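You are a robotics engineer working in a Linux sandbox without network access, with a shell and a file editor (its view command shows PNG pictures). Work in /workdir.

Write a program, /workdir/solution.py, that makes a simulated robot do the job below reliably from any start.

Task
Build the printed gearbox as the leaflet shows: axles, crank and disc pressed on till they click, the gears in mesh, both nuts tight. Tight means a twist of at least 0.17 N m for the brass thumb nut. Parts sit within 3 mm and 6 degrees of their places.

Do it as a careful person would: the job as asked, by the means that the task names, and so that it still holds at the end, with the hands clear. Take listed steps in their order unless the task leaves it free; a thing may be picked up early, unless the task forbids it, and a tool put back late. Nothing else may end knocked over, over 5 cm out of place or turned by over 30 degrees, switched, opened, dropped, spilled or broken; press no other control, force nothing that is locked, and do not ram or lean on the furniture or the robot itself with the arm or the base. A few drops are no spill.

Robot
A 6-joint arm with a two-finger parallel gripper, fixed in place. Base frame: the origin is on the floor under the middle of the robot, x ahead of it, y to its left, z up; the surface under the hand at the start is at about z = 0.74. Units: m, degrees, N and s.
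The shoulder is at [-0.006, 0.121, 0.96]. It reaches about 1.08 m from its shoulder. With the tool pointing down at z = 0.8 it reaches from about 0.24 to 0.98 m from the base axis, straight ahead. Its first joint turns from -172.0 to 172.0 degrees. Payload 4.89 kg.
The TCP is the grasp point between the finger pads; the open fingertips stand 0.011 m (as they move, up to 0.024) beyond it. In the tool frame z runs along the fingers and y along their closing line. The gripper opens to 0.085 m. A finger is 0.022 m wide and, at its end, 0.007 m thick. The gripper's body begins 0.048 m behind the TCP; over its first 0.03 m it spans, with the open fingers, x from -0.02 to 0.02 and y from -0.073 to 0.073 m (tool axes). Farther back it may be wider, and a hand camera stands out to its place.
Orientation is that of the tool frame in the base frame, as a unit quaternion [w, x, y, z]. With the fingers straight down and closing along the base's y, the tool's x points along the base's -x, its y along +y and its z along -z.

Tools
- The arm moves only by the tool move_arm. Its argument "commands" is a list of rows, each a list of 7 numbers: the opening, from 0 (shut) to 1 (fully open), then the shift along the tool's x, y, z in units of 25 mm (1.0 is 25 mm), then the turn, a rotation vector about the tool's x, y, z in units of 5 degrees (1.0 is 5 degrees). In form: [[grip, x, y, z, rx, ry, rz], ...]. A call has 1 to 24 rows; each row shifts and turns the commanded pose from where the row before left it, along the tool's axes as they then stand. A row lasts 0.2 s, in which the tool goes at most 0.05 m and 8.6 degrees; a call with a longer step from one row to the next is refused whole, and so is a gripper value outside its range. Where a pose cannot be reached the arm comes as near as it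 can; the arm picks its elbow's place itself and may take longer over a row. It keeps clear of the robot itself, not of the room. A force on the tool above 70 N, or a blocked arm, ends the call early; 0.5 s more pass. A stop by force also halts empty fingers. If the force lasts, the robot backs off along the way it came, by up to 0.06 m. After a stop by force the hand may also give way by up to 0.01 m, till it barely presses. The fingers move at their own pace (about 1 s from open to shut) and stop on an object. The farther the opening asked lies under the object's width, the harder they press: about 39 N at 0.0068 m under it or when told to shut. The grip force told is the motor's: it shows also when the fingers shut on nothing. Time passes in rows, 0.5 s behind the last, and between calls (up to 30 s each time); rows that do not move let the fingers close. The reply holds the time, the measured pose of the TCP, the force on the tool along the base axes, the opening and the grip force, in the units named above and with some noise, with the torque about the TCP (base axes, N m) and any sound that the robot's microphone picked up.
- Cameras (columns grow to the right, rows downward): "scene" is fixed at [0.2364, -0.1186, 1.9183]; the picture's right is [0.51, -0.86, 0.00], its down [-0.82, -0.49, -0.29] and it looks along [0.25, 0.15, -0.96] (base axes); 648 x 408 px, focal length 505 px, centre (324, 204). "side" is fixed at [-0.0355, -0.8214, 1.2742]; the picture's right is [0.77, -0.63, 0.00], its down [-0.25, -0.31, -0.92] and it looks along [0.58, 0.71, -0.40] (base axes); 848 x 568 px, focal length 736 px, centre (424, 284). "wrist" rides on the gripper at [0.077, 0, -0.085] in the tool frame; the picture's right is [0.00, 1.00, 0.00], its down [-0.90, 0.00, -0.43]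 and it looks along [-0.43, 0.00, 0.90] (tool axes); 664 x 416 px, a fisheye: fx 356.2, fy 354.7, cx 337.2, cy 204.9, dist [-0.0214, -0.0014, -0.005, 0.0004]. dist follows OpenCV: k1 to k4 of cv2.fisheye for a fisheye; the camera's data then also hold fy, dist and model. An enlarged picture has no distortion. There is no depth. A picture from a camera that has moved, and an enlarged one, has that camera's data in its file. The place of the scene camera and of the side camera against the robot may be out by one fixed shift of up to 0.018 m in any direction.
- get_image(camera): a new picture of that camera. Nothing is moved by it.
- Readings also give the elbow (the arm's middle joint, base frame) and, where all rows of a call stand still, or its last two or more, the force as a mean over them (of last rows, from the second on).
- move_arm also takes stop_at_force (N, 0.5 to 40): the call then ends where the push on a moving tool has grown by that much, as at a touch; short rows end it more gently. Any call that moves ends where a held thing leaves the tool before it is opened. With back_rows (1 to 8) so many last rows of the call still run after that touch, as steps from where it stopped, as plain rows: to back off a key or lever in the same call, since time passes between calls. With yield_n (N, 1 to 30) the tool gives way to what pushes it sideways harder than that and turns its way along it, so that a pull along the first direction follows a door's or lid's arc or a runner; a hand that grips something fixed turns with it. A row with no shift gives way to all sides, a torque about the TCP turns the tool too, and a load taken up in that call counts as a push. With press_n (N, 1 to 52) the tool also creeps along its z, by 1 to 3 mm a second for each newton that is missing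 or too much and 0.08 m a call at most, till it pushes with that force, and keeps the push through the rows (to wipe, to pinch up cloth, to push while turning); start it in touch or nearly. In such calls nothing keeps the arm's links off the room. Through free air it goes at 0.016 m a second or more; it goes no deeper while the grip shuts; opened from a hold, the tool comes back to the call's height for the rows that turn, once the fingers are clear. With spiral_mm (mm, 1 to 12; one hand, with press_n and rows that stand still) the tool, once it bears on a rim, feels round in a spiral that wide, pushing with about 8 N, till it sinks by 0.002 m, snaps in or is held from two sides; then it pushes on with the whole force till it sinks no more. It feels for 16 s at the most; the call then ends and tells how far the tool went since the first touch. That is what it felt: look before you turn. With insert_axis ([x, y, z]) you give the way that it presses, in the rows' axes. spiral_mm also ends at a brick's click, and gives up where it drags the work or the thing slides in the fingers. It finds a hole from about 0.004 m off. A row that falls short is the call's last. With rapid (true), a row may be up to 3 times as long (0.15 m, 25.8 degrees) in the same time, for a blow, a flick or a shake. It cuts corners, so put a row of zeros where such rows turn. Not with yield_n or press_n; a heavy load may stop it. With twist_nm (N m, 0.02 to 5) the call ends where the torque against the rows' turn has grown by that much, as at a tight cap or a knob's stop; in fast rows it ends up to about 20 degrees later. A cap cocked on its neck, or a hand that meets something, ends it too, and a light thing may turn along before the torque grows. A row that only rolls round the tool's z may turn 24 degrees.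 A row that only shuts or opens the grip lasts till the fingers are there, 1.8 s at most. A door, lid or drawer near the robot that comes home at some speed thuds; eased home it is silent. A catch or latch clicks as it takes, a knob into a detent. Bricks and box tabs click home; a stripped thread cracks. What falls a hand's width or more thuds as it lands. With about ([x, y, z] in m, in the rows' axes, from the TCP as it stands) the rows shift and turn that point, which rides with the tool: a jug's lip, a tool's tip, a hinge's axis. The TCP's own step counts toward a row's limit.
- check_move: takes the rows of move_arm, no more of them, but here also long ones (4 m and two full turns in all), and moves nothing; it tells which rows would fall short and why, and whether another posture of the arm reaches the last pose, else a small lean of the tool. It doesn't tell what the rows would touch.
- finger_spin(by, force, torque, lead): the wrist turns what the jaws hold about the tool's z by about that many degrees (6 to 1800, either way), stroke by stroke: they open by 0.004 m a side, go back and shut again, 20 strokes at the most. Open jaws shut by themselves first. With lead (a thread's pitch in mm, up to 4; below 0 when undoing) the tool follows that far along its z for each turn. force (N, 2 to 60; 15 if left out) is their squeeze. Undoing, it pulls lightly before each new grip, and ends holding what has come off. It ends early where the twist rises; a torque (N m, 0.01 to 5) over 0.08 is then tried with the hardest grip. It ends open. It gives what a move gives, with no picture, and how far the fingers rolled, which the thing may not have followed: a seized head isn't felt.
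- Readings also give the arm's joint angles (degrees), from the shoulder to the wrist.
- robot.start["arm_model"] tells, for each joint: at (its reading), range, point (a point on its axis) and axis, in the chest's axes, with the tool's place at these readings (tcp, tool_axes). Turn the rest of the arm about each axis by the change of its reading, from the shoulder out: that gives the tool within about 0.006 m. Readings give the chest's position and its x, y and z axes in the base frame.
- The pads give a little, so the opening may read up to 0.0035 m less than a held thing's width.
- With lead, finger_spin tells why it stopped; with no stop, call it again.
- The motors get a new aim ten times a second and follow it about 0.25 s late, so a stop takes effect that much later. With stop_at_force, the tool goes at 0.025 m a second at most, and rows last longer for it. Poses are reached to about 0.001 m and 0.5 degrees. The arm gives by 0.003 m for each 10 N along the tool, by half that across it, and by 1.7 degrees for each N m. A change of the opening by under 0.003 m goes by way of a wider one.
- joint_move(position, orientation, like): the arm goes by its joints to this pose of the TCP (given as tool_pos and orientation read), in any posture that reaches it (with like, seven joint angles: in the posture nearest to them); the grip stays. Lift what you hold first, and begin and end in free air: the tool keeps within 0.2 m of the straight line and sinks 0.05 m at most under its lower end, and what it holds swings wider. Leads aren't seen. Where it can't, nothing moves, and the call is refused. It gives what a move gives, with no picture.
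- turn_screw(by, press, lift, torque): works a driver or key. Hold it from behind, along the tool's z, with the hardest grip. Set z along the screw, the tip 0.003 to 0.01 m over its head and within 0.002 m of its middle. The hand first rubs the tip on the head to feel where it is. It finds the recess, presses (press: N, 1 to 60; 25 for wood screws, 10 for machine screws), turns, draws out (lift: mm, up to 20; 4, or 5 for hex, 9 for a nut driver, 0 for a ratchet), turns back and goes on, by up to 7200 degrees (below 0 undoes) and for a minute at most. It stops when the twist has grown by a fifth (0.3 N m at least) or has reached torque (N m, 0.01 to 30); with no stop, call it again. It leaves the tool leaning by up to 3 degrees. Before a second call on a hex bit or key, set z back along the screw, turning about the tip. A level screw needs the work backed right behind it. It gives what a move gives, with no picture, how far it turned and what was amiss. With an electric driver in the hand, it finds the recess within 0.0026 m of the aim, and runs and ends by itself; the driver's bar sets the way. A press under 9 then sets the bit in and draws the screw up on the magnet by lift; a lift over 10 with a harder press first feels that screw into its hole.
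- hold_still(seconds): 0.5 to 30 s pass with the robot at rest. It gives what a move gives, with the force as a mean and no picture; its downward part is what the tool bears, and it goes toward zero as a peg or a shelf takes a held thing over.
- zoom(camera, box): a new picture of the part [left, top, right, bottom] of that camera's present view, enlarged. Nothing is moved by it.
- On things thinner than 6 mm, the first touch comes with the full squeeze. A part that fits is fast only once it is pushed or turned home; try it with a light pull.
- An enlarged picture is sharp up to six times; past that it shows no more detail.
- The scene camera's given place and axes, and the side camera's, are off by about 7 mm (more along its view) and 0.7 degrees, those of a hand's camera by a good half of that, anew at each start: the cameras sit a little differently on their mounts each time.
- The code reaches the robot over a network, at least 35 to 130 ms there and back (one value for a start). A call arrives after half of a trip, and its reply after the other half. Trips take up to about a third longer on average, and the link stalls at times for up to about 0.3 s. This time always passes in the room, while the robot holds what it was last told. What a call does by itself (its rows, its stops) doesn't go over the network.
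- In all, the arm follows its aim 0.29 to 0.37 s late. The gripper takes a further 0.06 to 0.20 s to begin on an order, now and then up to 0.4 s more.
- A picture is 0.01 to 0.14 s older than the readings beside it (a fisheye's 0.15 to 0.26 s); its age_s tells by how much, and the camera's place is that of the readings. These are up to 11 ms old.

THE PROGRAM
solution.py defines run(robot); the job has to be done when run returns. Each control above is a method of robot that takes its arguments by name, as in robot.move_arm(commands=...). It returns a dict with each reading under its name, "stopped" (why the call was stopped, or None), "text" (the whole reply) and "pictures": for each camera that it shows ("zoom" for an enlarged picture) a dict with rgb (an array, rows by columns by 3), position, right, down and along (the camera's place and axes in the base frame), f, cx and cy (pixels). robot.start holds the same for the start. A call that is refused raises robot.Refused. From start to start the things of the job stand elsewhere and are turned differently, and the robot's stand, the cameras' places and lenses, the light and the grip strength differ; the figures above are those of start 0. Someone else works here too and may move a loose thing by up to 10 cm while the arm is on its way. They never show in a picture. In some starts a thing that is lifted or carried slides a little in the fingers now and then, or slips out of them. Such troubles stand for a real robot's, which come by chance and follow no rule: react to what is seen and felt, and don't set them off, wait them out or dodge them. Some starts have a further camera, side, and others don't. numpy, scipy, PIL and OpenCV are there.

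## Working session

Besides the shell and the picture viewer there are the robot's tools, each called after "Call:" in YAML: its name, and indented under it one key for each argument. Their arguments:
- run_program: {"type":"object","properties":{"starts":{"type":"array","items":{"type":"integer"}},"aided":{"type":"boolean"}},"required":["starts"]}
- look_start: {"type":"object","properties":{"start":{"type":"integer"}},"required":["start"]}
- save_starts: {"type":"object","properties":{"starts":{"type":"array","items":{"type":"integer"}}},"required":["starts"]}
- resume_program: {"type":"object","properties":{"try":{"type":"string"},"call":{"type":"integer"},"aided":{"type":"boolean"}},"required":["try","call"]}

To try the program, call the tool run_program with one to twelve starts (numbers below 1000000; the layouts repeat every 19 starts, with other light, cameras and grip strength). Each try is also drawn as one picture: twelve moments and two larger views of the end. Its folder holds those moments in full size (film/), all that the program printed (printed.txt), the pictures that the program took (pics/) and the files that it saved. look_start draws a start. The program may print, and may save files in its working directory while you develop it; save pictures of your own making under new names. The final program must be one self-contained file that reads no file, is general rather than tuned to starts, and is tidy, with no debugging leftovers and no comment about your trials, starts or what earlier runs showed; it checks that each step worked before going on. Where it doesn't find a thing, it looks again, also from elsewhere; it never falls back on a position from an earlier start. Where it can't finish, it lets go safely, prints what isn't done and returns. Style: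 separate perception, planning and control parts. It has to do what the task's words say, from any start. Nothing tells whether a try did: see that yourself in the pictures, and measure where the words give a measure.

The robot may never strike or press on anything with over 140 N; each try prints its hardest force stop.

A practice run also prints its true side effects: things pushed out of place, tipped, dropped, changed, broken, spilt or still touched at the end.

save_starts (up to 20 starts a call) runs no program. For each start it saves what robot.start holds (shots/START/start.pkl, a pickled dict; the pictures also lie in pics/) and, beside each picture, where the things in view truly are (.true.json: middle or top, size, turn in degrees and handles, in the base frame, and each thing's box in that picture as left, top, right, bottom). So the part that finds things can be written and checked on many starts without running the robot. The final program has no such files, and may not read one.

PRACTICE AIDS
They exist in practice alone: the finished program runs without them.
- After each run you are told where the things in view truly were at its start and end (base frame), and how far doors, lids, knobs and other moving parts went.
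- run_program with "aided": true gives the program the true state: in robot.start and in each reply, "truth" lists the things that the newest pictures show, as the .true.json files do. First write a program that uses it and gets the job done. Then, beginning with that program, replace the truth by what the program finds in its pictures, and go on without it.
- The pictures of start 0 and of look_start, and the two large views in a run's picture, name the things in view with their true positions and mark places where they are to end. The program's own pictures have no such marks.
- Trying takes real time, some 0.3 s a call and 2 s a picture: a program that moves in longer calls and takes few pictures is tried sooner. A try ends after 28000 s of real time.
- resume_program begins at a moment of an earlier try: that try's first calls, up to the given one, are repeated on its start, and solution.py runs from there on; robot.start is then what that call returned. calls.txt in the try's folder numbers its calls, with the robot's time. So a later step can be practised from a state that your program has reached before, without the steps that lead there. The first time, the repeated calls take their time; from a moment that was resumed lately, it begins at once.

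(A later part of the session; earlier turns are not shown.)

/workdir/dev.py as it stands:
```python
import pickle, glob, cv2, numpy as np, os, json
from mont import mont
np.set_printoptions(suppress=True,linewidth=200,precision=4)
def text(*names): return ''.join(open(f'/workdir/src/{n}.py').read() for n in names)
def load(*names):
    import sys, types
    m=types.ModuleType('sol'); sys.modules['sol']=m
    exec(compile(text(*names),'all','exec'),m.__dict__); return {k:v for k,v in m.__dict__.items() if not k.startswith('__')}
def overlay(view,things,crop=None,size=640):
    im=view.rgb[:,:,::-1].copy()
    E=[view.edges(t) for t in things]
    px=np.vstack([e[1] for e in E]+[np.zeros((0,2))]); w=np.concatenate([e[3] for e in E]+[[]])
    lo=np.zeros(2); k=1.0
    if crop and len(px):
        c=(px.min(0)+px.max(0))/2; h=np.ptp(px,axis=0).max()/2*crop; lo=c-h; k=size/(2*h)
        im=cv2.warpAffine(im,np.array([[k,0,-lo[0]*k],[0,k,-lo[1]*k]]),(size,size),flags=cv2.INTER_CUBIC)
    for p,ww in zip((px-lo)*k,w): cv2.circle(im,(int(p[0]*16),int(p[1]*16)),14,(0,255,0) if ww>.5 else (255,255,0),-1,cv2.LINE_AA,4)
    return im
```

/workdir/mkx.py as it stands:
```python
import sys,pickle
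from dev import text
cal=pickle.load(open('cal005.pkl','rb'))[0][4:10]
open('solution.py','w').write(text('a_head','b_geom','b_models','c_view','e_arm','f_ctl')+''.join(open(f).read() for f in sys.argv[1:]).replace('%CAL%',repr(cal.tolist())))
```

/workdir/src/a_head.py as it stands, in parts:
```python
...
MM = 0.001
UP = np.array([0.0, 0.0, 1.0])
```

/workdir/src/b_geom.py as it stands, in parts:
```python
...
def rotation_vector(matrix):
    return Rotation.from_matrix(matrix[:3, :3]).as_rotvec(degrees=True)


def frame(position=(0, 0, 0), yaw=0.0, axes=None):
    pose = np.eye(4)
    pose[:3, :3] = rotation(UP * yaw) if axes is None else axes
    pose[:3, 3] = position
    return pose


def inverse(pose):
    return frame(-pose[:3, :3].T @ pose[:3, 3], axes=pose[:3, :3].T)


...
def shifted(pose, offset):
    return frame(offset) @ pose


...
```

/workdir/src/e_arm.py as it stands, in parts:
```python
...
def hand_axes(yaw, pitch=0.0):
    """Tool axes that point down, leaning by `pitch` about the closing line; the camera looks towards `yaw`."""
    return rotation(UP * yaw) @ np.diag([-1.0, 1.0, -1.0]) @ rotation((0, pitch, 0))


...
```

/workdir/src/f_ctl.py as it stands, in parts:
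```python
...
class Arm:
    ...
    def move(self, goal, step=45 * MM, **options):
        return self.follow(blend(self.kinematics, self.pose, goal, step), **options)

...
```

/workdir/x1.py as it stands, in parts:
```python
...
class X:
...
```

```bash
cd /workdir && grep -v '^\.\.\.' runs/006_start0/printed.txt | cut -c1-330
```

```text
== axle [0.6652 0.2157 0.7452] 0.0 0.72
7.2 at part err [-1.1 -0.4 -0.9] [ 0.13 -0.22  0.44] F[0.1, -0.3, 0.4] M[0.03, 0.02, 0.02] gap 0.0214 0.1 None []
8.7 gripped err [-1.1 -0.4 -0.9] [ 0.13 -0.22  0.44] F[0.1, -0.5, 0.1] M[0.03, 0.01, -0.01] gap 0.0077 38.9 None ['mean force: [-0.09, 0.16, -0.06]']
in hand [-1.5612  0.0719 68.3501] 0.78
10.7 lifted  F[0.2, 0.2, -1.4] M[0.02, 0.02, -0.01] gap 0.0077 39.0 None []
base moved [ 0.346  -0.2481  0.    ] 0.03 0.78 held moved [-0.5816  0.032   0.4068] 0.83 free [-0.56 -0.04  0.14] 0.0 0.82
16.0 near err [ 1.   1.3 -1.2] [ 0.13 -0.09  0.36] F[-0.2, 0.4, -0.6] M[0.0, -0.01, 0.06] gap 0.0077 39.0 None []
17.4 touch err [ 1.2 -0.  10.2] [ 0.13 -0.09 -0.11] F[-0.3, 0.7, 0.2] M[0.04, 0.06, -0.03] gap 0.0077 38.7 stopped in row 4: the force on the tool changed by as much as was asked; the commanded pose now lies on the row's line, as far along as the tool got ["stopped in row 4: the force on the tool changed by as much as was asked;
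20.4 spiral err [ 0.4  0.6 -2.6] [ 0.15 -0.2  -0.11] F[0.0, 0.3, 0.8] M[-0.01, -0.03, 0.01] gap 0.0077 39.2 stopped in row 2: it sank and bears again, or is held from two sides; the commanded pose is now the measured one ['mean force: [-1.33, 0.74, 3.52]', 'the tool went since the first touch: [-0.0005, 0.0004, -0.0008]', 'heard
22.2 press 8 err [ 0.4  0.6 -2.6] [ 0.15 -0.2  -0.11] F[-2.5, 0.9, 6.7] M[0.04, 0.01, 0.02] gap 0.0077 38.9 None ['mean force: [-1.36, 0.71, 6.9]']
23.9 press 14 err [ 0.5  0.5 -2.6] [ 0.13 -0.09 -0.11] F[-2.2, 1.1, 12.1] M[0.03, 0.07, 0.01] gap 0.0077 38.8 None ['mean force: [-2.22, 1.66, 13.05]']
25.7 press 20 err [ 0.5  0.5 -2.6] [ 0.13 -0.09 -0.11] F[-4.1, 2.5, 19.8] M[0.12, 0.1, -0.01] gap 0.0077 39.1 None ['mean force: [-3.47, 2.48, 18.62]']
27.5 press 28 err [ 0.5  0.4 -4.3] [ 0.15 -0.2  -0.11] F[-5.9, 3.7, 27.5] M[0.06, 0.04, 0.02] gap 0.0077 39.1 None ['mean force: [-4.83, 2.95, 25.68]']
29.3 press 36 err [ 1.   0.8 -9.8] [ 0.31 -0.41 -0.11] F[-2.6, 5.1, 29.0] M[0.18, 0.05, 0.03] gap 0.0077 39.2 None ['mean force: [-4.31, 4.42, 27.61]']
30.5 eased err [ 0.9  0.9 -9.8] [ 0.31 -0.41 -0.11] F[-0.3, 0.1, 1.5] M[0.0, 0.0, 0.0] gap 0.0077 38.8 None []
31.6 pull err [ 1.   0.8 -9.8] [ 0.29 -0.3  -0.11] F[-0.5, 1.4, -2.3] M[-0.01, 0.0, -0.03] gap 0.0077 38.6 None []
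34.6 opened  F[-0.1, 0.0, 0.1] M[0.02, -0.02, 0.08] gap 0.0182 0.0 None ['mean force: [-0.43, 1.21, 0.34]']
placed at [-55.6871   0.5278   3.2449] 0.83
== axle [0.6659 0.2757 0.7452] 0.0 0.73
47.3 at part err [ 1.5 -0.7 -0.2] [ 0.01 -0.11 -0.13] F[0.6, -0.5, -0.2] M[0.04, 0.0, -0.02] gap 0.0219 0.0 None []
49.1 gripped err [ 1.5 -0.7 -0.1] [ 0.01 -0.11 -0.13] F[0.0, 1.4, 0.3] M[0.01, -0.02, 0.0] gap 0.0074 38.9 None ['mean force: [-0.08, 0.43, -0.15]']
in hand [ 1.1235  0.1291 69.1057] 0.68
51.0 lifted  F[-0.5, 0.2, 0.5] M[0.01, 0.0, 0.02] gap 0.0074 38.5 None []
base moved [-0.1781  0.3793  0.    ] -0.09 0.91 held moved [-0.3904 -0.0713  0.1627] 0.78 free [-1.21 -0.03  1.27] 0.0 0.81
56.5 near err [ 1.   0.8 -0.7] [ 0.09  0.13 -0.01] F[0.0, 0.6, -0.8] M[-0.02, -0.01, -0.01] gap 0.0074 38.3 None []
58.7 touch err [-0.3  0.4 -1.7] [0.  0.  0.1] F[-0.4, 0.1, -0.1] M[-0.02, 0.01, 0.0] gap 0.0074 38.3 stopped in row 8: the force on the tool changed by as much as was asked; the commanded pose now lies on the row's line, as far along as the tool got ["stopped in row 8: the force on the tool changed by as much as was asked; the c
59.9 step err [-0.4  0.6 -2.1] [0.11 0.02 0.1 ] F[-1.8, 0.8, 2.2] M[0.02, -0.01, -0.01] gap 0.0074 38.6 None ['heard: snap']
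61.0 step err [-0.3  0.7 -2.1] [-0.02  0.11  0.1 ] F[-2.5, -0.1, 7.1] M[0.02, 0.07, 0.01] gap 0.0074 38.6 None []
62.2 step err [-0.2  0.7 -2.1] [ 0.07  0.25 -0.01] F[-5.6, 1.3, 13.3] M[0.03, 0.17, 0.02] gap 0.0074 38.8 None []
63.4 step err [-0.1  0.5 -2.1] [ 0.07  0.25 -0.01] F[-7.1, 2.5, 16.6] M[0.05, 0.17, 0.02] gap 0.0074 39.3 None []
64.6 step err [-0.1  0.6 -2.1] [ 0.07  0.25 -0.01] F[-8.0, 0.3, 23.4] M[0.05, 0.2, -0.03] gap 0.0074 38.5 None []
65.8 step err [ 0.1  0.5 -2.9] [0.23 0.04 0.1 ] F[-6.4, 5.1, 26.4] M[0.13, 0.18, -0.03] gap 0.0074 38.6 None []
66.9 step err [ 0.2  0.7 -4. ] [0.23 0.04 0.1 ] F[-6.7, 6.0, 26.3] M[0.13, 0.19, -0.01] gap 0.0074 38.7 None []
68.1 step err [ 0.2  0.6 -5.2] [ 0.15 -0.2   0.1 ] F[-2.9, 5.9, 27.1] M[0.12, 0.13, 0.01] gap 0.0074 38.9 None []
69.3 eased err [ 0.2  0.8 -5.2] [ 0.02 -0.11  0.1 ] F[-1.1, 0.7, 3.1] M[0.02, -0.02, 0.01] gap 0.0074 38.2 None []
71.3 opened  F[0.6, -0.7, 0.6] M[0.01, 0.01, 0.0] gap 0.0182 0.0 None ['mean force: [-0.29, -0.04, -0.01]']
placed at [-18.0353   0.8861   4.2876] 0.82
== axle [0.6657 0.3356 0.7452] 0.0 0.7
83.9 at part err [ 0.3 -0.6 -0.4] [-0.01  0.11  0.21] F[0.2, 0.5, 0.3] M[0.01, 0.0, 0.0] gap 0.0222 0.0 None []
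85.7 gripped err [ 0.2 -0.6 -0.3] [-0.01  0.11  0.21] F[-0.6, 0.6, 0.0] M[0.03, 0.0, 0.01] gap 0.0079 38.2 None ['mean force: [-0.21, 0.14, 0.04]']
in hand [-0.0979  0.1306 68.5868] 0.73
87.8 lifted  F[0.2, 0.1, 0.1] M[-0.02, 0.04, -0.05] gap 0.0079 38.9 None []
base moved [-0.9878  0.456   0.    ] -0.32 0.86 held moved [-0.1637  0.0245 -0.0405] 0.76 free [-1.16 -0.06  1.07] 0.0 0.81
93.4 near err [0.7 1.3 1. ] [0.   0.   0.19] F[0.5, 0.4, -0.9] M[0.0, -0.01, 0.02] gap 0.0079 39.3 None []
94.7 touch err [ 1.4 -1.4 12.1] [0.   0.   0.19] F[-0.2, 0.3, 1.3] M[-0.01, -0.04, 0.02] gap 0.0079 38.4 stopped in row 4: the force on the tool changed by as much as was asked; the commanded pose now lies on the row's line, as far along as the tool got ["stopped in row 4: the force on the tool changed by as much as was asked; t
100.2 spiral err [ 0.6  0.6 -1.7] [-0.12  0.68  0.19] F[-0.6, -0.1, 0.5] M[-0.01, -0.02, 0.0] gap 0.0079 38.8 stopped in row 2: it sank and bears again, or is held from two sides; the commanded pose is now the measured one ['mean force: [-0.59, -0.06, 6.15]', 'the tool went since the first touch: [-0.0008, 0.0021, -0.0138]', 'he
103.0 press err [ 1.   0.7 -5.8] [-0.08  0.45  0.31] F[-3.1, 4.0, 27.8] M[0.07, 0.1, 0.04] gap 0.0079 38.4 None ['mean force: [-4.14, 2.9, 24.07]']
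104.1 eased err [ 0.8  0.9 -5.8] [-0.17  0.32  0.31] F[3.1, 0.9, 2.4] M[0.03, -0.13, 0.05] gap 0.0079 38.9 None []
105.3 pull err [ 0.9  0.8 -5.8] [-0.08  0.45  0.31] F[2.6, 0.7, -0.2] M[0.01, -0.16, 0.06] gap 0.0079 38.9 None []
108.3 opened  F[0.3, 0.6, 0.0] M[-0.01, 0.01, 0.01] gap 0.0184 0.0 None ['mean force: [0.15, -0.17, 0.07]']
placed at [20.9527  0.3875  3.9136] 0.77
== axle [0.6657 0.3952 0.7452] 0.0 0.69
120.1 at part err [-0.9 -0.6 -0.9] [0.34 0.03 0.1 ] F[-0.7, -0.4, -0.4] M[0.01, -0.03, -0.01] gap 0.0214 0.0 None []
122.0 gripped err [-0.9 -0.5 -1. ] [-0.21 -0.25  0.1 ] F[0.3, -0.3, -0.7] M[0.03, 0.02, -0.03] gap 0.0076 38.4 None ['mean force: [0.12, -0.21, 0.24]']
in hand [-1.0526  0.3008 68.2132] 0.75
124.0 lifted  F[-0.4, -0.2, -0.6] M[0.0, 0.03, 0.04] gap 0.0076 39.0 None []
base moved [-0.2218  0.5365  0.    ] 0.08 0.92 held moved [-0.1188 -0.0344 -0.0818] 0.82 free [-0.65 -0.23  0.17] 0.0 0.82
129.5 near err [0.5 0.2 0.3] [ 0.11  0.02 -0.25] F[-0.4, 0.0, -0.4] M[0.0, -0.03, 0.0] gap 0.0076 38.9 None []
131.7 touch err [-0.2  0.9 -1.8] [0.   0.   0.34] F[0.3, -0.5, -1.3] M[0.0, -0.06, 0.02] gap 0.0076 38.8 stopped in row 8: the force on the tool changed by as much as was asked; the commanded pose now lies on the row's line, as far along as the tool got ['heard: snap', "stopped in row 8: the force on the tool changed by as much 
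134.5 press err [ 0.9  1.  -5.9] [ 0.13 -0.09  0.34] F[-5.8, 3.0, 26.8] M[0.04, 0.15, 0.02] gap 0.0076 38.9 None ['mean force: [-5.33, 2.23, 23.77]']
135.7 eased err [ 0.9  1.  -5.9] [ 0.02 -0.11  0.34] F[-2.3, 0.6, 5.2] M[0.03, -0.03, 0.08] gap 0.0076 39.2 None []
137.7 opened  F[1.8, 0.2, -0.5] M[0.0, -0.02, 0.01] gap 0.0185 0.1 None ['mean force: [-0.28, -0.2, -0.03]']
placed at [60.3526  0.766   4.0902] 0.83
== short spacer [0.5247 0.1043 0.7392] 0.0 0.94
147.9 at part err [-0.6  2.2  0.4] [-0.09 -0.24  0.1 ] F[-0.1, 0.1, 0.0] M[0.0, -0.02, 0.0] gap 0.0322 0.0 None []
149.5 gripped err [-0.6  2.2  0.5] [-0.09 -0.24 -0.36] F[-0.1, -0.6, 0.3] M[0.0, 0.02, 0.03] gap 0.018 38.5 None ['mean force: [-0.03, -0.09, 0.06]']
in hand [-0.3455 -0.0514 25.8946] 0.9
151.5 lifted  F[-0.6, 0.0, -0.6] M[0.01, -0.04, -0.03] gap 0.018 38.5 None []
base moved [-0.1589 -0.1092  0.    ] 0.21 0.89 held moved [-0.2509 -0.0275  0.2398] 0.76 free [-1.97  0.03  2.15] 2.75 0.82
155.9 near err [ 0.6  0.7 -0.9] [ 0.2   0.15 -0.1 ] F[0.4, 0.1, 0.5] M[0.0, 0.01, -0.01] gap 0.018 38.3 None []
157.7 on err [ 0.4 -0.5 -1.8] [-0.23 -0.04 -0.1 ] F[-0.4, 1.2, -0.5] M[0.04, 0.0, 0.02] gap 0.018 39.1 None []
160.6 down err [-0.3  0.4 -0.1] [-0.32 -0.17  0.37] F[2.4, -1.0, 1.4] M[-0.01, -0.07, 0.01] gap 0.018 38.7 None []
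162.2 opened  F[-0.3, -1.2, 0.0] M[-0.01, 0.0, 0.02] gap 0.0275 0.2 None ['mean force: [0.71, -0.48, 0.55]']
placed at [-18.9431   0.291   20.8149] 0.8
== medium spacer [0.4244 0.0904 0.7392] 0.0 0.89
172.6 at part err [ 1.7  0.7 -1.1] [-0.01  0.11 -0.02] F[1.6, -0.6, 0.0] M[0.01, 0.01, -0.01] gap 0.0322 0.0 None []
174.4 gripped err [ 1.6  0.6 -1.1] [ 0.26 -0.32 -0.02] F[-0.3, 0.7, 0.6] M[-0.02, 0.0, -0.04] gap 0.0173 38.1 None ['mean force: [-0.1, -0.09, -0.13]']
in hand [ 1.9211 -0.0239 26.8987] 0.79
176.3 lifted  F[0.9, -0.2, -0.2] M[-0.04, 0.01, 0.02] gap 0.0173 38.7 None []
base moved [-0.057   0.5043  0.    ] -0.05 0.84 held moved [-0.324  -0.28    0.1179] 0.71 free [-1.73 -0.1   1.35] 1.73 0.88
180.4 near err [ 0.  -0.   0.1] [0.34 0.06 0.06] F[0.0, -0.3, 0.4] M[0.02, 0.02, 0.01] gap 0.0173 38.7 None []
182.4 on err [-0.5 -0.5  2.5] [-0.16 -0.38  0.06] F[3.9, -0.3, 1.6] M[0.0, -0.07, -0.01] gap 0.0173 38.3 None []
184.1 down err [-0.8 -0.5 31. ] [-0.39 -0.42  0.06] F[4.6, -1.6, -2.6] M[0.02, -0.05, 0.0] gap 0.0173 38.7 stopped in row 6: the force on the tool changed by as much as was asked; the commanded pose now lies on the row's line, as far along as the tool got ["stopped in row 6: the force on the tool changed by as much as was asked;
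186.1 opened  F[-1.0, -0.2, 0.4] M[0.0, -0.03, 0.07] gap 0.0284 0.1 None ['mean force: [0.18, -0.45, 0.09]']
placed at [17.6125 -0.1542 50.6546] 0.19
== long spacer [0.7015 0.1047 0.7392] 0.0 0.88
196.7 at part err [-0.3  0.4  1.3] [0.11 0.01 0.1 ] F[0.0, 1.3, 0.4] M[0.01, 0.0, 0.0] gap 0.0318 0.0 None []
198.5 gripped err [-0.3  0.4  1.4] [0.11 0.01 0.1 ] F[-0.7, -0.4, -0.3] M[0.0, 0.0, 0.0] gap 0.0172 38.6 None ['mean force: [-0.08, 0.05, 0.03]']
in hand [-0.5305 -0.0661 38.4394] 0.81
200.4 lifted  F[-0.3, 0.1, 0.5] M[-0.01, -0.01, 0.01] gap 0.0172 38.8 None []
base moved [ 0.0034 -0.1275  0.    ] 0.0 0.85 held moved [ 0.1331 -0.0063 -0.1304] 0.71 free [-1.33  0.05  0.94] 1.23 0.84
204.9 near err [ 1.1  0.3 -0.1] [0.2  0.15 0.17] F[0.1, -0.9, 0.5] M[0.02, 0.02, 0.0] gap 0.0172 38.5 None []
206.7 on err [-1.  -0.6  1.1] [-0.07 -0.25  0.17] F[1.9, 2.0, 0.2] M[0.05, -0.05, 0.01] gap 0.0172 38.7 None []
209.7 down err [-0.4 -0.7 -0. ] [ 0.    0.   -0.28] F[-0.4, -0.2, 4.1] M[0.03, 0.02, -0.01] gap 0.0172 38.8 None []
211.2 opened  F[1.5, -0.3, 0.4] M[0.04, -0.01, 0.06] gap 0.0284 0.0 None ['mean force: [0.24, -0.12, 0.7]']
placed at [58.6229 -0.3949 20.6979] 0.85
== pinion [0.6879 0.0142 0.7392] 28.0 0.75
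222.4 at part err [ 0.1 -0.1 -0.2] [ 0.36 -0.2  -0.36] F[-0.5, -0.4, -0.3] M[0.03, 0.0, 0.02] gap 0.0315 0.1 None []
224.0 gripped err [ 0.1 -0.1 -0.1] [ 0.36 -0.2  -0.36] F[0.5, 0.2, -0.1] M[0.01, 0.03, 0.01] gap 0.0176 38.5 None ['mean force: [-0.04, 0.16, 0.21]']
in hand [-0.1507 -0.2758 69.71  ] 0.75
226.0 lifted  F[0.3, -0.5, -0.2] M[0.0, 0.03, 0.0] gap 0.0176 38.6 None []
base moved [ 0.3385 -0.5629  0.    ] 0.03 0.92 held moved [-0.2698  0.2647 -0.183 ] 0.67 free [-2.08  0.04  3.17] 0.85 0.83
230.8 near err [ 0.1 -0.8  1.9] [ 0.06 -0.34  0.15] F[-0.3, 0.3, 0.6] M[0.02, -0.02, 0.01] gap 0.0176 38.7 None []
232.5 on err [ 0.3  0.  -1.2] [-0.04  0.23 -0.19] F[0.1, 0.8, -0.2] M[-0.02, 0.03, -0.02] gap 0.0176 39.1 None []
235.5 down err [ 0.3  0.2 -0.1] [-0.04  0.23 -0.19] F[-0.5, 0.0, 0.3] M[-0.01, 0.02, -0.02] gap 0.0176 39.2 stopped in row 11: the force on the tool changed by as much as was asked; the commanded pose now lies on the row's line, as far along as the tool got ["stopped in row 11: the force on the tool changed by as much as was ask
237.1 opened  F[0.1, 1.0, -0.6] M[-0.02, 0.02, 0.0] gap 0.0275 0.0 None ['mean force: [-0.01, -0.2, -0.17]']
placed at [-58.1449  -0.2271  20.121 ] 0.71
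== blue gear [ 0.6733 -0.4986  0.7392] 154.7 0.64
249.4 at part err [-0.3 -1.2  0.1] [-0.03 -0.47 -0.07] F[-0.9, 0.6, -0.4] M[0.02, 0.01, -0.02] gap 0.0416 0.1 None []
251.1 gripped err [-0.3 -1.2  0.2] [-0.03 -0.47 -0.07] F[0.7, -0.5, 0.3] M[0.0, -0.04, -0.03] gap 0.0275 38.3 None ['mean force: [-0.09, -0.16, 0.22]']
in hand [-0.59   -0.0557 32.9808] 0.66
253.1 lifted  F[0.5, 0.0, 0.2] M[0.02, 0.0, 0.01] gap 0.0275 38.8 None []
base moved [-0.0819  0.2702  0.    ] 0.01 0.92 held moved [-0.7021  0.1353 -0.1416] 0.47 free [-1.72 -0.13  2.49] 0.64 0.52
259.0 near err [ 1.7 -0.5  0.3] [ 0.25 -0.07 -0.09] F[-0.3, 0.6, 0.1] M[0.0, 0.01, 0.0] gap 0.0275 38.3 None []
261.1 on err [ 0.7 -0.6  1.2] [ 0.02 -0.11 -0.09] F[-1.6, 2.5, 1.0] M[0.11, 0.04, 0.02] gap 0.0275 38.7 None []
264.0 down err [0.  0.5 0.1] [-0.16 -0.38 -0.09] F[0.2, -0.5, -0.2] M[0.01, -0.03, 0.04] gap 0.0275 39.3 stopped in row 10: the force on the tool changed by as much as was asked; the commanded pose now lies on the row's line, as far along as the tool got ["stopped in row 10: the force on the tool changed by as much as was asked;
265.4 opened  F[0.4, 0.8, -0.7] M[0.0, 0.01, 0.01] gap 0.0382 0.1 None ['mean force: [0.07, -0.07, 0.05]']
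placed at [-19.3275   0.0506  29.7268] 0.62
== green gear [ 0.694  -0.0567  0.7392] 88.0 0.07
276.5 at part err [-0.6 -0.2 -0.5] [ 0.09  0.24 -0.1 ] F[0.1, -1.0, -0.8] M[-0.02, 0.02, -0.01] gap 0.042 0.0 None []
278.3 gripped err [-0.8 -0.2 -0.5] [ 0.47 -0.06 -0.1 ] F[-0.2, 0.2, -0.8] M[-0.01, 0.0, -0.01] gap 0.0 31.2 None ['mean force: [0.18, 0.01, -0.04]']
in hand [-1.7087 -0.132  32.6499] 0.07
280.2 lifted  F[0.7, 0.5, 0.2] M[0.02, 0.01, -0.05] gap 0.0 31.4 None []
base moved [-0.2695 -0.0009  0.    ] 0.03 0.88 held moved [-0.9399 -0.392   0.0494] 0.13 free [-0.9  -0.3   0.45] 0.29 0.06
284.9 near err [1.2 0.2 0.4] [-0.13  0.09 -0.01] F[0.4, -0.1, 0.7] M[0.01, -0.02, 0.01] gap 0.0 31.5 None []
286.7 on err [0.1 0.3 0.5] [-0.13  0.09 -0.01] F[0.4, 0.3, 0.2] M[0.04, -0.01, 0.0] gap 0.0 32.0 None []
287.8 down err [ 0.2  0.3 29.5] [-0.13  0.09 -0.01] F[-0.1, 0.1, 1.1] M[0.01, 0.02, -0.03] gap 0.0 31.4 stopped in row 2: the force on the tool changed by as much as was asked; the commanded pose now lies on the row's line, as far along as the tool got ["stopped in row 2: the force on the tool changed by as much as was asked; th
289.3 twist err [ 0.3  0.1 29.4] [ 0.06 -0.34  7.03] F[-0.1, -0.1, 3.3] M[-0.01, -0.02, 0.02] gap 0.0 31.5 None ['mean force: [-0.38, -0.09, 3.79]']
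290.4 down err [-0.4  0.7 29.2] [-0.14 -0.49  6.66] F[0.4, 0.0, 0.4] M[-0.02, -0.03, -0.03] gap 0.0 31.3 stopped in row 2: the force on the tool changed by as much as was asked; the commanded pose now lies on the row's line, as far along as the tool got ["stopped in row 2: the force on the tool changed by as much as was asked; t
292.2 opened  F[0.2, 0.1, 0.0] M[-0.02, 0.03, 0.01] gap 0.0379 0.1 None ['mean force: [0.22, 0.07, 0.14]']
placed at [19.4235  0.7006 69.7034] 0.11
== output gear [ 0.5857 -0.2693  0.7452] 11.1 0.76
303.1 at part err [-0.4  1.1 -0.4] [ 0.23  0.02 -0.24] F[0.8, 0.2, -0.6] M[0.02, -0.01, -0.02] gap 0.0316 0.1 None []
304.9 gripped err [-0.4  1.1 -0.3] [ 0.11  0.01 -0.24] F[0.7, 0.7, 0.7] M[-0.02, 0.01, 0.0] gap 0.0174 39.1 None ['mean force: [0.35, 0.19, -0.04]']
in hand [-0.3436 -0.1373 43.4599] 0.72
306.8 lifted  F[0.7, -0.3, -0.7] M[0.02, 0.0, 0.02] gap 0.0174 38.7 None []
base moved [-0.8366  0.0829  0.    ] 0.03 0.83 held moved [-0.595  -0.2308  0.0864] 0.56 free [-1.74  0.01  2.86] 0.67 0.65
311.5 near err [-0.4 -0.3 -0.2] [-0.09 -0.13  0.21] F[0.3, 0.4, -0.4] M[-0.01, 0.01, 0.02] gap 0.0174 38.3 None []
313.2 on err [ 1.  -0.6  0.7] [0.34 0.06 0.21] F[-0.1, -0.2, 0.2] M[0.02, 0.0, 0.02] gap 0.0174 38.4 None []
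315.2 down err [ 1.1 -0.9 -0.3] [ 0.11  0.02 -0.15] F[0.7, 0.6, 1.3] M[0.0, -0.01, -0.03] gap 0.0174 38.6 stopped in row 6: the force on the tool changed by as much as was asked; the commanded pose now lies on the row's line, as far along as the tool got ["stopped in row 6: the force on the tool changed by as much as was asked; 
316.8 opened  F[-0.7, -0.6, 0.2] M[-0.02, -0.03, -0.02] gap 0.0277 0.0 None ['mean force: [0.12, -0.1, 0.18]']
placed at [59.2465 -0.1112 47.3694] 0.74
```

View /workdir/runs/006_start0/film.png

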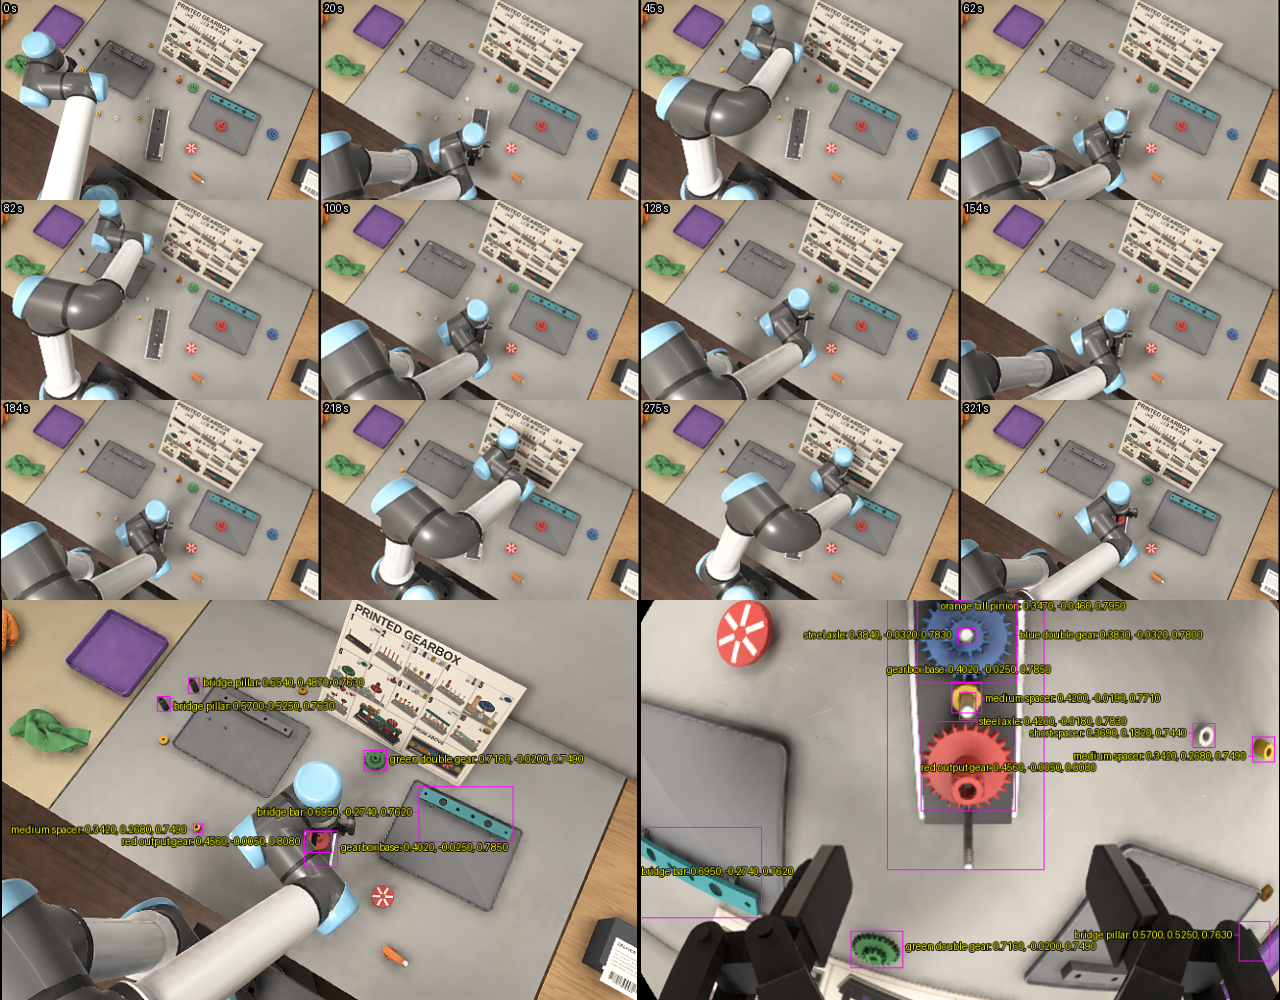

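```bash
cd /workdir
cat > x2run.py <<'E'
def run(robot):
    s=X(robot); a=s.a; rng=np.random.default_rng(1)
    cmd=a.pose.copy(); out=[]
    def go(goal,still=1,tag='',step=.045,**kw):
        nonlocal cmd
        a.pose=cmd; d=(goal[:3,3]-cmd[:3,3])*1000; a.move(goal,step=step,still=still,**kw); cmd=goal
        print(tag,'d',d.round(1),'e',((a.pose[:3,3]-cmd[:3,3])*1000).round(1),rotation_vector(a.pose@inverse(cmd)).round(2))
    P=frame((.55,.134,.9),axes=hand_axes(0))
    go(P,0,'first')
    for k in range(3): go(P,0,'wait')
    for ax in range(3):
        for d in (10,10,-10,-10,3,-3,1,1,1,-1,-1,-1,.3,.3,.3,.3,.3,.3,.3,.3,-.3,-.3,-.3,-.3,-.3,-.3,-.3,-.3):
            go(shifted(cmd,np.eye(3)[ax]*d*MM),1,f'ax{ax}')
    for k in range(8):
        go(shifted(P,rng.normal(size=3)*.05),0,'away'); go(shifted(P,UP*.02),1,'above'); go(P,1,'down',step=.004)
        robot.hold_still(seconds=2); go(P,0,'wait')
    print('.'*2500)
E
python mkx.py x1.py x2run.py
```

```text
(no output)
```

Call:
run_program:
  starts: [0]
  aided: true

```text
start 0: the program ran to its end; ended at 169 s after 128 calls; force stops 0; side effects: none; picture: runs/007_start0/film.png
truly, at the start (base frame, m): gearbox base middle [0.403, -0.026, 0.785], turned 21.0 degrees; short spacer middle [0.369, 0.182, 0.744], turned 33.0 degrees; medium spacer middle [0.342, 0.268, 0.749], turned -43.0 degrees; long spacer middle [0.703, 0.104, 0.753], turned 81.0 degrees; medium spacer middle [0.425, 0.09, 0.749], turned 151.0 degrees; short spacer middle [0.526, 0.104, 0.744], turned -123.0 degrees; orange tall pinion middle [0.689, 0.014, 0.773], turned 88.0 degrees; blue double gear middle [0.674, -0.499, 0.749], turned 120.0 degrees; green double gear middle [0.692, -0.065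, 0.749], turned -59.0 degrees; red output gear middle [0.587, -0.27, 0.765], turned -106.0 degrees; bridge bar middle [0.695, -0.274, 0.762], turned -88.0 degrees; bridge pillar middle [0.654, 0.487, 0.763], turned 56.0 degrees; bridge pillar middle [0.57, 0.525, 0.763], turned -86.0 degrees; steel axle middle [0.666, 0.395, 0.781], turned -90.0 degrees; steel axle middle [0.666, 0.335, 0.781], turned -90.0 degrees; steel axle middle [0.666, 0.275, 0.781], turned -90.0 degrees
truly, at the end (base frame, m): gearbox base middle [0.403, -0.026, 0.785], turned 21.0 degrees; short spacer middle [0.369, 0.182, 0.744], turned 33.0 degrees; medium spacer middle [0.342, 0.268, 0.749], turned -43.0 degrees; long spacer middle [0.703, 0.104, 0.753], turned 81.0 degrees; medium spacer middle [0.425, 0.09, 0.749], turned 151.0 degrees; short spacer middle [0.526, 0.104, 0.744], turned -123.0 degrees; orange tall pinion middle [0.689, 0.014, 0.773], turned 88.0 degrees; blue double gear middle [0.674, -0.499, 0.749], turned 120.0 degrees; green double gear middle [0.692, -0.065, 0.749], turned -59.0 degrees; red output gear middle [0.587, -0.27, 0.765], turned -106.0 degrees; bridge bar middle [0.695, -0.274, 0.762], turned -88.0 degrees; bridge pillar middle [0.654, 0.487, 0.763], turned 56.0 degrees; bridge pillar middle [0.57, 0.525, 0.763], turned -86.0 degrees; steel axle middle [0.666, 0.395, 0.781], turned -90.0 degrees; steel axle middle [0.666, 0.335, 0.781], turned -90.0 degrees; steel axle middle [0.666, 0.275, 0.781], turned -90.0 degrees
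................................................................................................................................................................................................................................................................................................................................................................................................................................................................................................................................................................................................................................................................................................................................................................................................................................................................................................................................................................................................................................................................................................................................................................................................................................................................................................................................................................................................................................................................................................................................................................................................................................................................................................................................................................................................................................................................................................................................................................................................................................................................................................................................................................................................................................................................................................................................................................................................................................................................................................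...................................................................................................
```

```bash
cd /workdir && grep -v '^\.\.\.' runs/007_start0/printed.txt | tr -s ' ' | cut -c1-200
```

```text
first d [ 187.1 -182.8 -143. ] e [-3.4 1.3 1.7] [0.11 0.11 0. ]
wait d [0. 0. 0.] e [-3.5 1.5 1.6] [0. 0. 0.]
wait d [0. 0. 0.] e [-3.5 1.5 1.6] [0. 0. 0.]
wait d [0. 0. 0.] e [-3.5 1.5 1.6] [0. 0. 0.]
ax0 d [10. 0. 0.] e [-2.2 1.9 1.3] [0. 0. 0.]
ax0 d [10. 0. 0.] e [-1.2 0.6 1.3] [0. 0. 0.]
ax0 d [-10. 0. 0.] e [-0.2 1.6 0.4] [0. 0. 0.]
ax0 d [-10. 0. 0.] e [0.6 0.6 0.1] [0. 0. 0.]
ax0 d [3. 0. 0.] e [ 0.4 -0. 0.1] [0. 0. 0.]
ax0 d [-3. 0. 0.] e [ 1.1 -0. 0.4] [0. 0. 0.]
ax0 d [1. 0. 0.] e [ 0.2 -0. 0.3] [0. 0. 0.]
ax0 d [1. 0. 0.] e [ 0.1 -0.2 0.2] [0. 0. 0.]
ax0 d [1. 0. 0.] e [-0.9 -0.3 0.2] [0. 0. 0.]
ax0 d [-1. 0. 0.] e [ 0.4 -0.4 -0.9] [0. 0. 0.]
ax0 d [-1. 0. 0.] e [ 0.1 -0.1 -0.9] [0. 0. 0.]
ax0 d [-1. 0. 0.] e [-0.4 0.3 -0.9] [0. 0. 0.]
ax0 d [0.3 0. 0. ] e [ 0.3 -0.1 -0.1] [0. 0. 0.]
ax0 d [0.3 0. 0. ] e [ 0. -0.1 -0. ] [0. 0. 0.]
ax0 d [0.3 0. 0. ] e [ 0.6 0.6 -0.3] [0. 0. 0.]
ax0 d [0.3 0. 0. ] e [ 0.3 0.6 -0.3] [0. 0. 0.]
ax0 d [0.3 0. 0. ] e [ 0. 0.6 -0.3] [0. 0. 0.]
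ax0 d [0.3 0. 0. ] e [ 0.9 0.4 -0.1] [0. 0. 0.]
ax0 d [0.3 0. 0. ] e [ 0.6 0.4 -0.1] [0. 0. 0.]
ax0 d [0.3 0. 0. ] e [ 0.3 0.4 -0.1] [0. 0. 0.]
ax0 d [-0.3 0. 0. ] e [ 0.6 0.4 -0.1] [0. 0. 0.]
ax0 d [-0.3 0. 0. ] e [ 0.9 0.4 -0.1] [0. 0. 0.]
ax0 d [-0.3 0. 0. ] e [ 1.2 0.4 -0.1] [0. 0. 0.]
ax0 d [-0.3 0. 0. ] e [ 0.7 -0.2 -0.1] [0. 0. 0.]
ax0 d [-0.3 0. 0. ] e [ 0.4 -0.6 -0. ] [0. 0. 0.]
ax0 d [-0.3 0. 0. ] e [-0.4 -0.5 -0.1] [0. 0. 0.]
ax0 d [-0.3 0. 0. ] e [ 0.7 0.3 -0.3] [0. 0. 0.]
ax0 d [-0.3 0. 0. ] e [ 1. 0.2 -0.2] [0. 0. 0.]
ax1 d [ 0. 10. 0.] e [ 1. 0.1 -0.2] [0. 0. 0.]
ax1 d [ 0. 10. 0.] e [ 0.6 -0.4 0.1] [0. 0. 0.]
ax1 d [ 0. -10. 0.] e [ 0.5 -1. 0.7] [0. 0. 0.]
ax1 d [ 0. -10. 0.] e [ 0. -0. 0.6] [0. 0. 0.]
ax1 d [0. 3. 0.] e [-0.2 -0.6 0.7] [0. 0. 0.]
ax1 d [ 0. -3. 0.] e [-0.1 0.3 0.7] [0. 0. 0.]
ax1 d [0. 1. 0.] e [-0.7 0.2 -0.5] [0. 0. 0.]
ax1 d [0. 1. 0.] e [-1.3 -0.1 -0.3] [0. 0. 0.]
ax1 d [0. 1. 0.] e [ 0.2 0.9 -0.6] [0. 0. 0.]
ax1 d [ 0. -1. 0.] e [ 0.6 -0.1 0.4] [0. 0. 0.]
ax1 d [ 0. -1. 0.] e [-0.5 0.4 0.4] [0. 0. 0.]
ax1 d [ 0. -1. 0.] e [ 0.2 0.4 -0.7] [0. 0. 0.]
ax1 d [0. 0.3 0. ] e [ 0.2 0.1 -0.6] [0. 0. 0.]
ax1 d [0. 0.3 0. ] e [ 0.2 -0.2 -0.6] [0. 0. 0.]
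ax1 d [0. 0.3 0. ] e [0.3 1. 0.2] [0. 0. 0.]
ax1 d [0. 0.3 0. ] e [0.3 0.7 0.2] [0. 0. 0.]
ax1 d [0. 0.3 0. ] e [ 0.3 0.2 -0.6] [0. 0. 0.]
ax1 d [0. 0.3 0. ] e [ 0.3 -0.1 -0.5] [0. 0. 0.]
ax1 d [0. 0.3 0. ] e [ 0.3 -0.4 -0.5] [0. 0. 0.]
ax1 d [0. 0.3 0. ] e [ 0.3 -0.7 -0.5] [0. 0. 0.]
ax1 d [ 0. -0.3 0. ] e [ 0.3 -0.4 -0.5] [0. 0. 0.]
ax1 d [ 0. -0.3 0. ] e [ 0.3 -0.1 -0.5] [0. 0. 0.]
ax1 d [ 0. -0.3 0. ] e [0.3 0.3 0.4] [0. 0. 0.]
ax1 d [ 0. -0.3 0. ] e [-0.1 -0.7 0.4] [0. 0. 0.]
ax1 d [ 0. -0.3 0. ] e [-0.1 -0.3 0.4] [0. 0. 0.]
ax1 d [ 0. -0.3 0. ] e [ 0.3 -0.8 -0.5] [0. 0. 0.]
ax1 d [ 0. -0.3 0. ] e [ 0.3 -0.5 -0.4] [0. 0. 0.]
ax1 d [ 0. -0.3 0. ] e [ 0.9 -1. -0.2] [0. 0. 0.]
ax2 d [ 0. 0. 10.] e [ 0.8 -0.9 -1.7] [0. 0. 0.]
ax2 d [ 0. 0. 10.] e [ 0.4 -0.8 -2.1] [0. 0. 0.]
ax2 d [ 0. 0. -10.] e [-0.3 0.6 -1.2] [0. 0. 0.]
ax2 d [ 0. 0. -10.] e [0.4 1. 0.3] [0. 0. 0.]
ax2 d [0. 0. 3.] e [0.2 0.9 0.4] [0. 0. 0.]
ax2 d [ 0. 0. -3.] e [0.2 1.1 0.1] [0. 0. 0.]
ax2 d [0. 0. 1.] e [0.8 0.3 0.1] [0. 0. 0.]
ax2 d [0. 0. 1.] e [ 0.6 0.4 -0. ] [0. 0. 0.]
ax2 d [0. 0. 1.] e [-0.4 -0.1 0.1] [0. 0. 0.]
ax2 d [ 0. 0. -1.] e [-0.5 -0.3 0.1] [0. 0. 0.]
ax2 d [ 0. 0. -1.] e [-0.3 -0.1 0.1] [0. 0. 0.]
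ax2 d [ 0. 0. -1.] e [-0.5 -0.1 -0. ] [0. 0. 0.]
ax2 d [0. 0. 0.3] e [-0.5 -0.1 -0.3] [0. 0. 0.]
ax2 d [0. 0. 0.3] e [-0.5 -0.1 -0.6] [0. 0. 0.]
ax2 d [0. 0. 0.3] e [-0.5 -0.1 -0.9] [0. 0. 0.]
ax2 d [0. 0. 0.3] e [ 0.7 0.5 -1.2] [0. 0. 0.]
ax2 d [0. 0. 0.3] e [ 0.4 0.4 -0.6] [0. 0. 0.]
ax2 d [0. 0. 0.3] e [ 0.4 0.4 -0.9] [0. 0. 0.]
ax2 d [0. 0. 0.3] e [ 0.4 0.4 -1.2] [0. 0. 0.]
ax2 d [0. 0. 0.3] e [ 0.4 0.7 -0.5] [0. 0. 0.]
ax2 d [ 0. 0. -0.3] e [ 0.4 0.7 -0.3] [0. 0. 0.]
ax2 d [ 0. 0. -0.3] e [-0.4 -0.1 -0. ] [0. 0. 0.]
ax2 d [ 0. 0. -0.3] e [-0.1 1.3 0.1] [0. 0. 0.]
ax2 d [ 0. 0. -0.3] e [ 0.5 0.5 -0.6] [0. 0. 0.]
ax2 d [ 0. 0. -0.3] e [ 0.5 0.6 -0.3] [0. 0. 0.]
ax2 d [ 0. 0. -0.3] e [ 0.5 0.6 -0. ] [0. 0. 0.]
ax2 d [ 0. 0. -0.3] e [0.5 0.6 0.3] [0. 0. 0.]
ax2 d [ 0. 0. -0.3] e [0.5 0.6 0.6] [0. 0. 0.]
away d [17.3 41.1 16.5] e [0.5 0.5 0.8] [-0.11 0. 0. ]
above d [-17.3 -41.1 3.5] e [-1.8 -1. 1.6] [ 0.11 -0.11 0. ]
down d [ 0. 0. -20.] e [ 0.6 -0.1 0.7] [0. 0. 0.]
wait d [0. 0. 0.] e [ 0.6 -0.2 0.8] [0. 0. 0.]
away d [-65.2 45.3 22.3] e [ 2. -2.2 1.2] [-0.11 -0.11 0. ]
above d [ 65.2 -45.3 -2.3] e [-0.4 0.3 1.1] [0. 0.11 0. ]
down d [ 0. 0. -20.] e [-0.6 -0. 1. ] [0. 0. 0.]
wait d [0. 0. 0.] e [-0.6 -0. 1.1] [0. 0. 0.]
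away d [-26.8 29.1 18.2] e [-0.3 1.8 1.8] [-0.11 -0.11 0. ]
above d [ 26.8 -29.1 1.8] e [-1.2 1.7 0.4] [0. 0. 0.]
down d [ 0. 0. -20.] e [0.2 0.5 2. ] [0. 0. 0.]
wait d [0. 0. 0.] e [0.2 0.5 2.1] [0. 0. 0.]
away d [14.7 1.4 27.3] e [0.1 1.8 0.8] [0. 0. 0.]
above d [-14.7 -1.4 -7.3] e [0.4 2. 0.2] [0. 0. 0.]
down d [ 0. 0. -20.] e [-0.3 -0.3 0.9] [0. 0. 0.]
wait d [0. 0. 0.] e [-0.3 -0.3 1. ] [0. 0. 0.]
away d [-36.8 -8.1 -24.1] e [-1.1 -0.7 1.4] [ 0.11 -0.11 0. ]
above d [36.8 8.1 44.1] e [-0.7 -1.7 -0. ] [0. 0. 0.]
down d [ 0. 0. -20.] e [-0.2 0.2 0.9] [0. 0. 0.]
wait d [0. 0. 0.] e [-0.2 0.2 1. ] [0. 0. 0.]
away d [ 29.9 2. -14.6] e [0.6 0.6 0.8] [0. 0.11 0. ]
above d [-29.9 -2. 34.6] e [-2.1 -0.1 2.7] [ 0. -0.11 0. ]
down d [ 0. 0. -20.] e [0.1 0.2 2.1] [0. 0. 0.]
wait d [0. 0. 0.] e [0.1 0.1 2.2] [0. 0. 0.]
away d [-39.1 -12.9 0.4] e [0.2 1.4 0.6] [ 0.11 -0.11 0. ]
above d [39.1 12.9 19.6] e [-1.7 0.9 -0.1] [0. 0. 0.]
down d [ 0. 0. -20.] e [-0.5 -0.4 1.5] [0. 0. 0.]
wait d [0. 0. 0.] e [-0.5 -0.4 1.6] [0. 0. 0.]
away d [-13.8 64.7 50.3] e [ 0.4 -1. 0.4] [-0.11 0. 0. ]
above d [ 13.8 -64.7 -30.3] e [ 2.9 0.4 -1. ] [0. 0. 0.]
down d [ 0. 0. -20.] e [-0.8 0.2 1.3] [0. 0. 0.]
wait d [0. 0. 0.] e [-0.8 0.2 1.4] [0. 0. 0.]
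```

```bash
cd /workdir && grep -E "spiral|touch" runs/006_start0/printed.txt | cut -c90-700 | head -4; sed -n 160,175p runs/006_start0/calls.txt | cut -c1-200; grep -E "^(2[0-9]\.|3[01]\.)" runs/006_start0/printed.txt | grep -o "heard[^']*"
```

```text
] gap 0.0077 38.7 stopped in row 4: the force on the tool changed by as much as was asked; the commanded pose now lies on the row's line, as far along as the tool got ["stopped in row 4: the force on the tool changed by as much as was asked; the commanded pose now lies on the row's line, as far along as the tool got"]
1] gap 0.0077 39.2 stopped in row 2: it sank and bears again, or is held from two sides; the commanded pose is now the measured one ['mean force: [-1.33, 0.74, 3.52]', 'the tool went since the first touch: [-0.0005, 0.0004, -0.0008]', 'heard: snap', 'stopped in row 2: it sank and bears again, or is held from two sides; the commanded pose is now the measured one']
0.0074 38.3 stopped in row 8: the force on the tool changed by as much as was asked; the commanded pose now lies on the row's line, as far along as the tool got ["stopped in row 8: the force on the tool changed by as much as was asked; the commanded pose now lies on the row's line, as far along as the tool got"]
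gap 0.0079 38.4 stopped in row 4: the force on the tool changed by as much as was asked; the commanded pose now lies on the row's line, as far along as the tool got ["stopped in row 4: the force on the tool changed by as much as was asked; the commanded pose now lies on the row's line, as far along as the tool got"]
160 261.1 s move_arm
161 264.0 s move_arm
162 265.4 s move_arm
163 267.2 s move_arm
164 269.0 s move_arm
165 269.1 s zoom
166 272.4 s move_arm
167 272.5 s zoom
168 274.9 s move_arm
169 276.5 s move_arm
170 278.3 s move_arm
171 278.4 s zoom
172 280.2 s move_arm
173 283.4 s move_arm
174 283.5 s zoom
175 284.9 s move_arm
heard: snap
```

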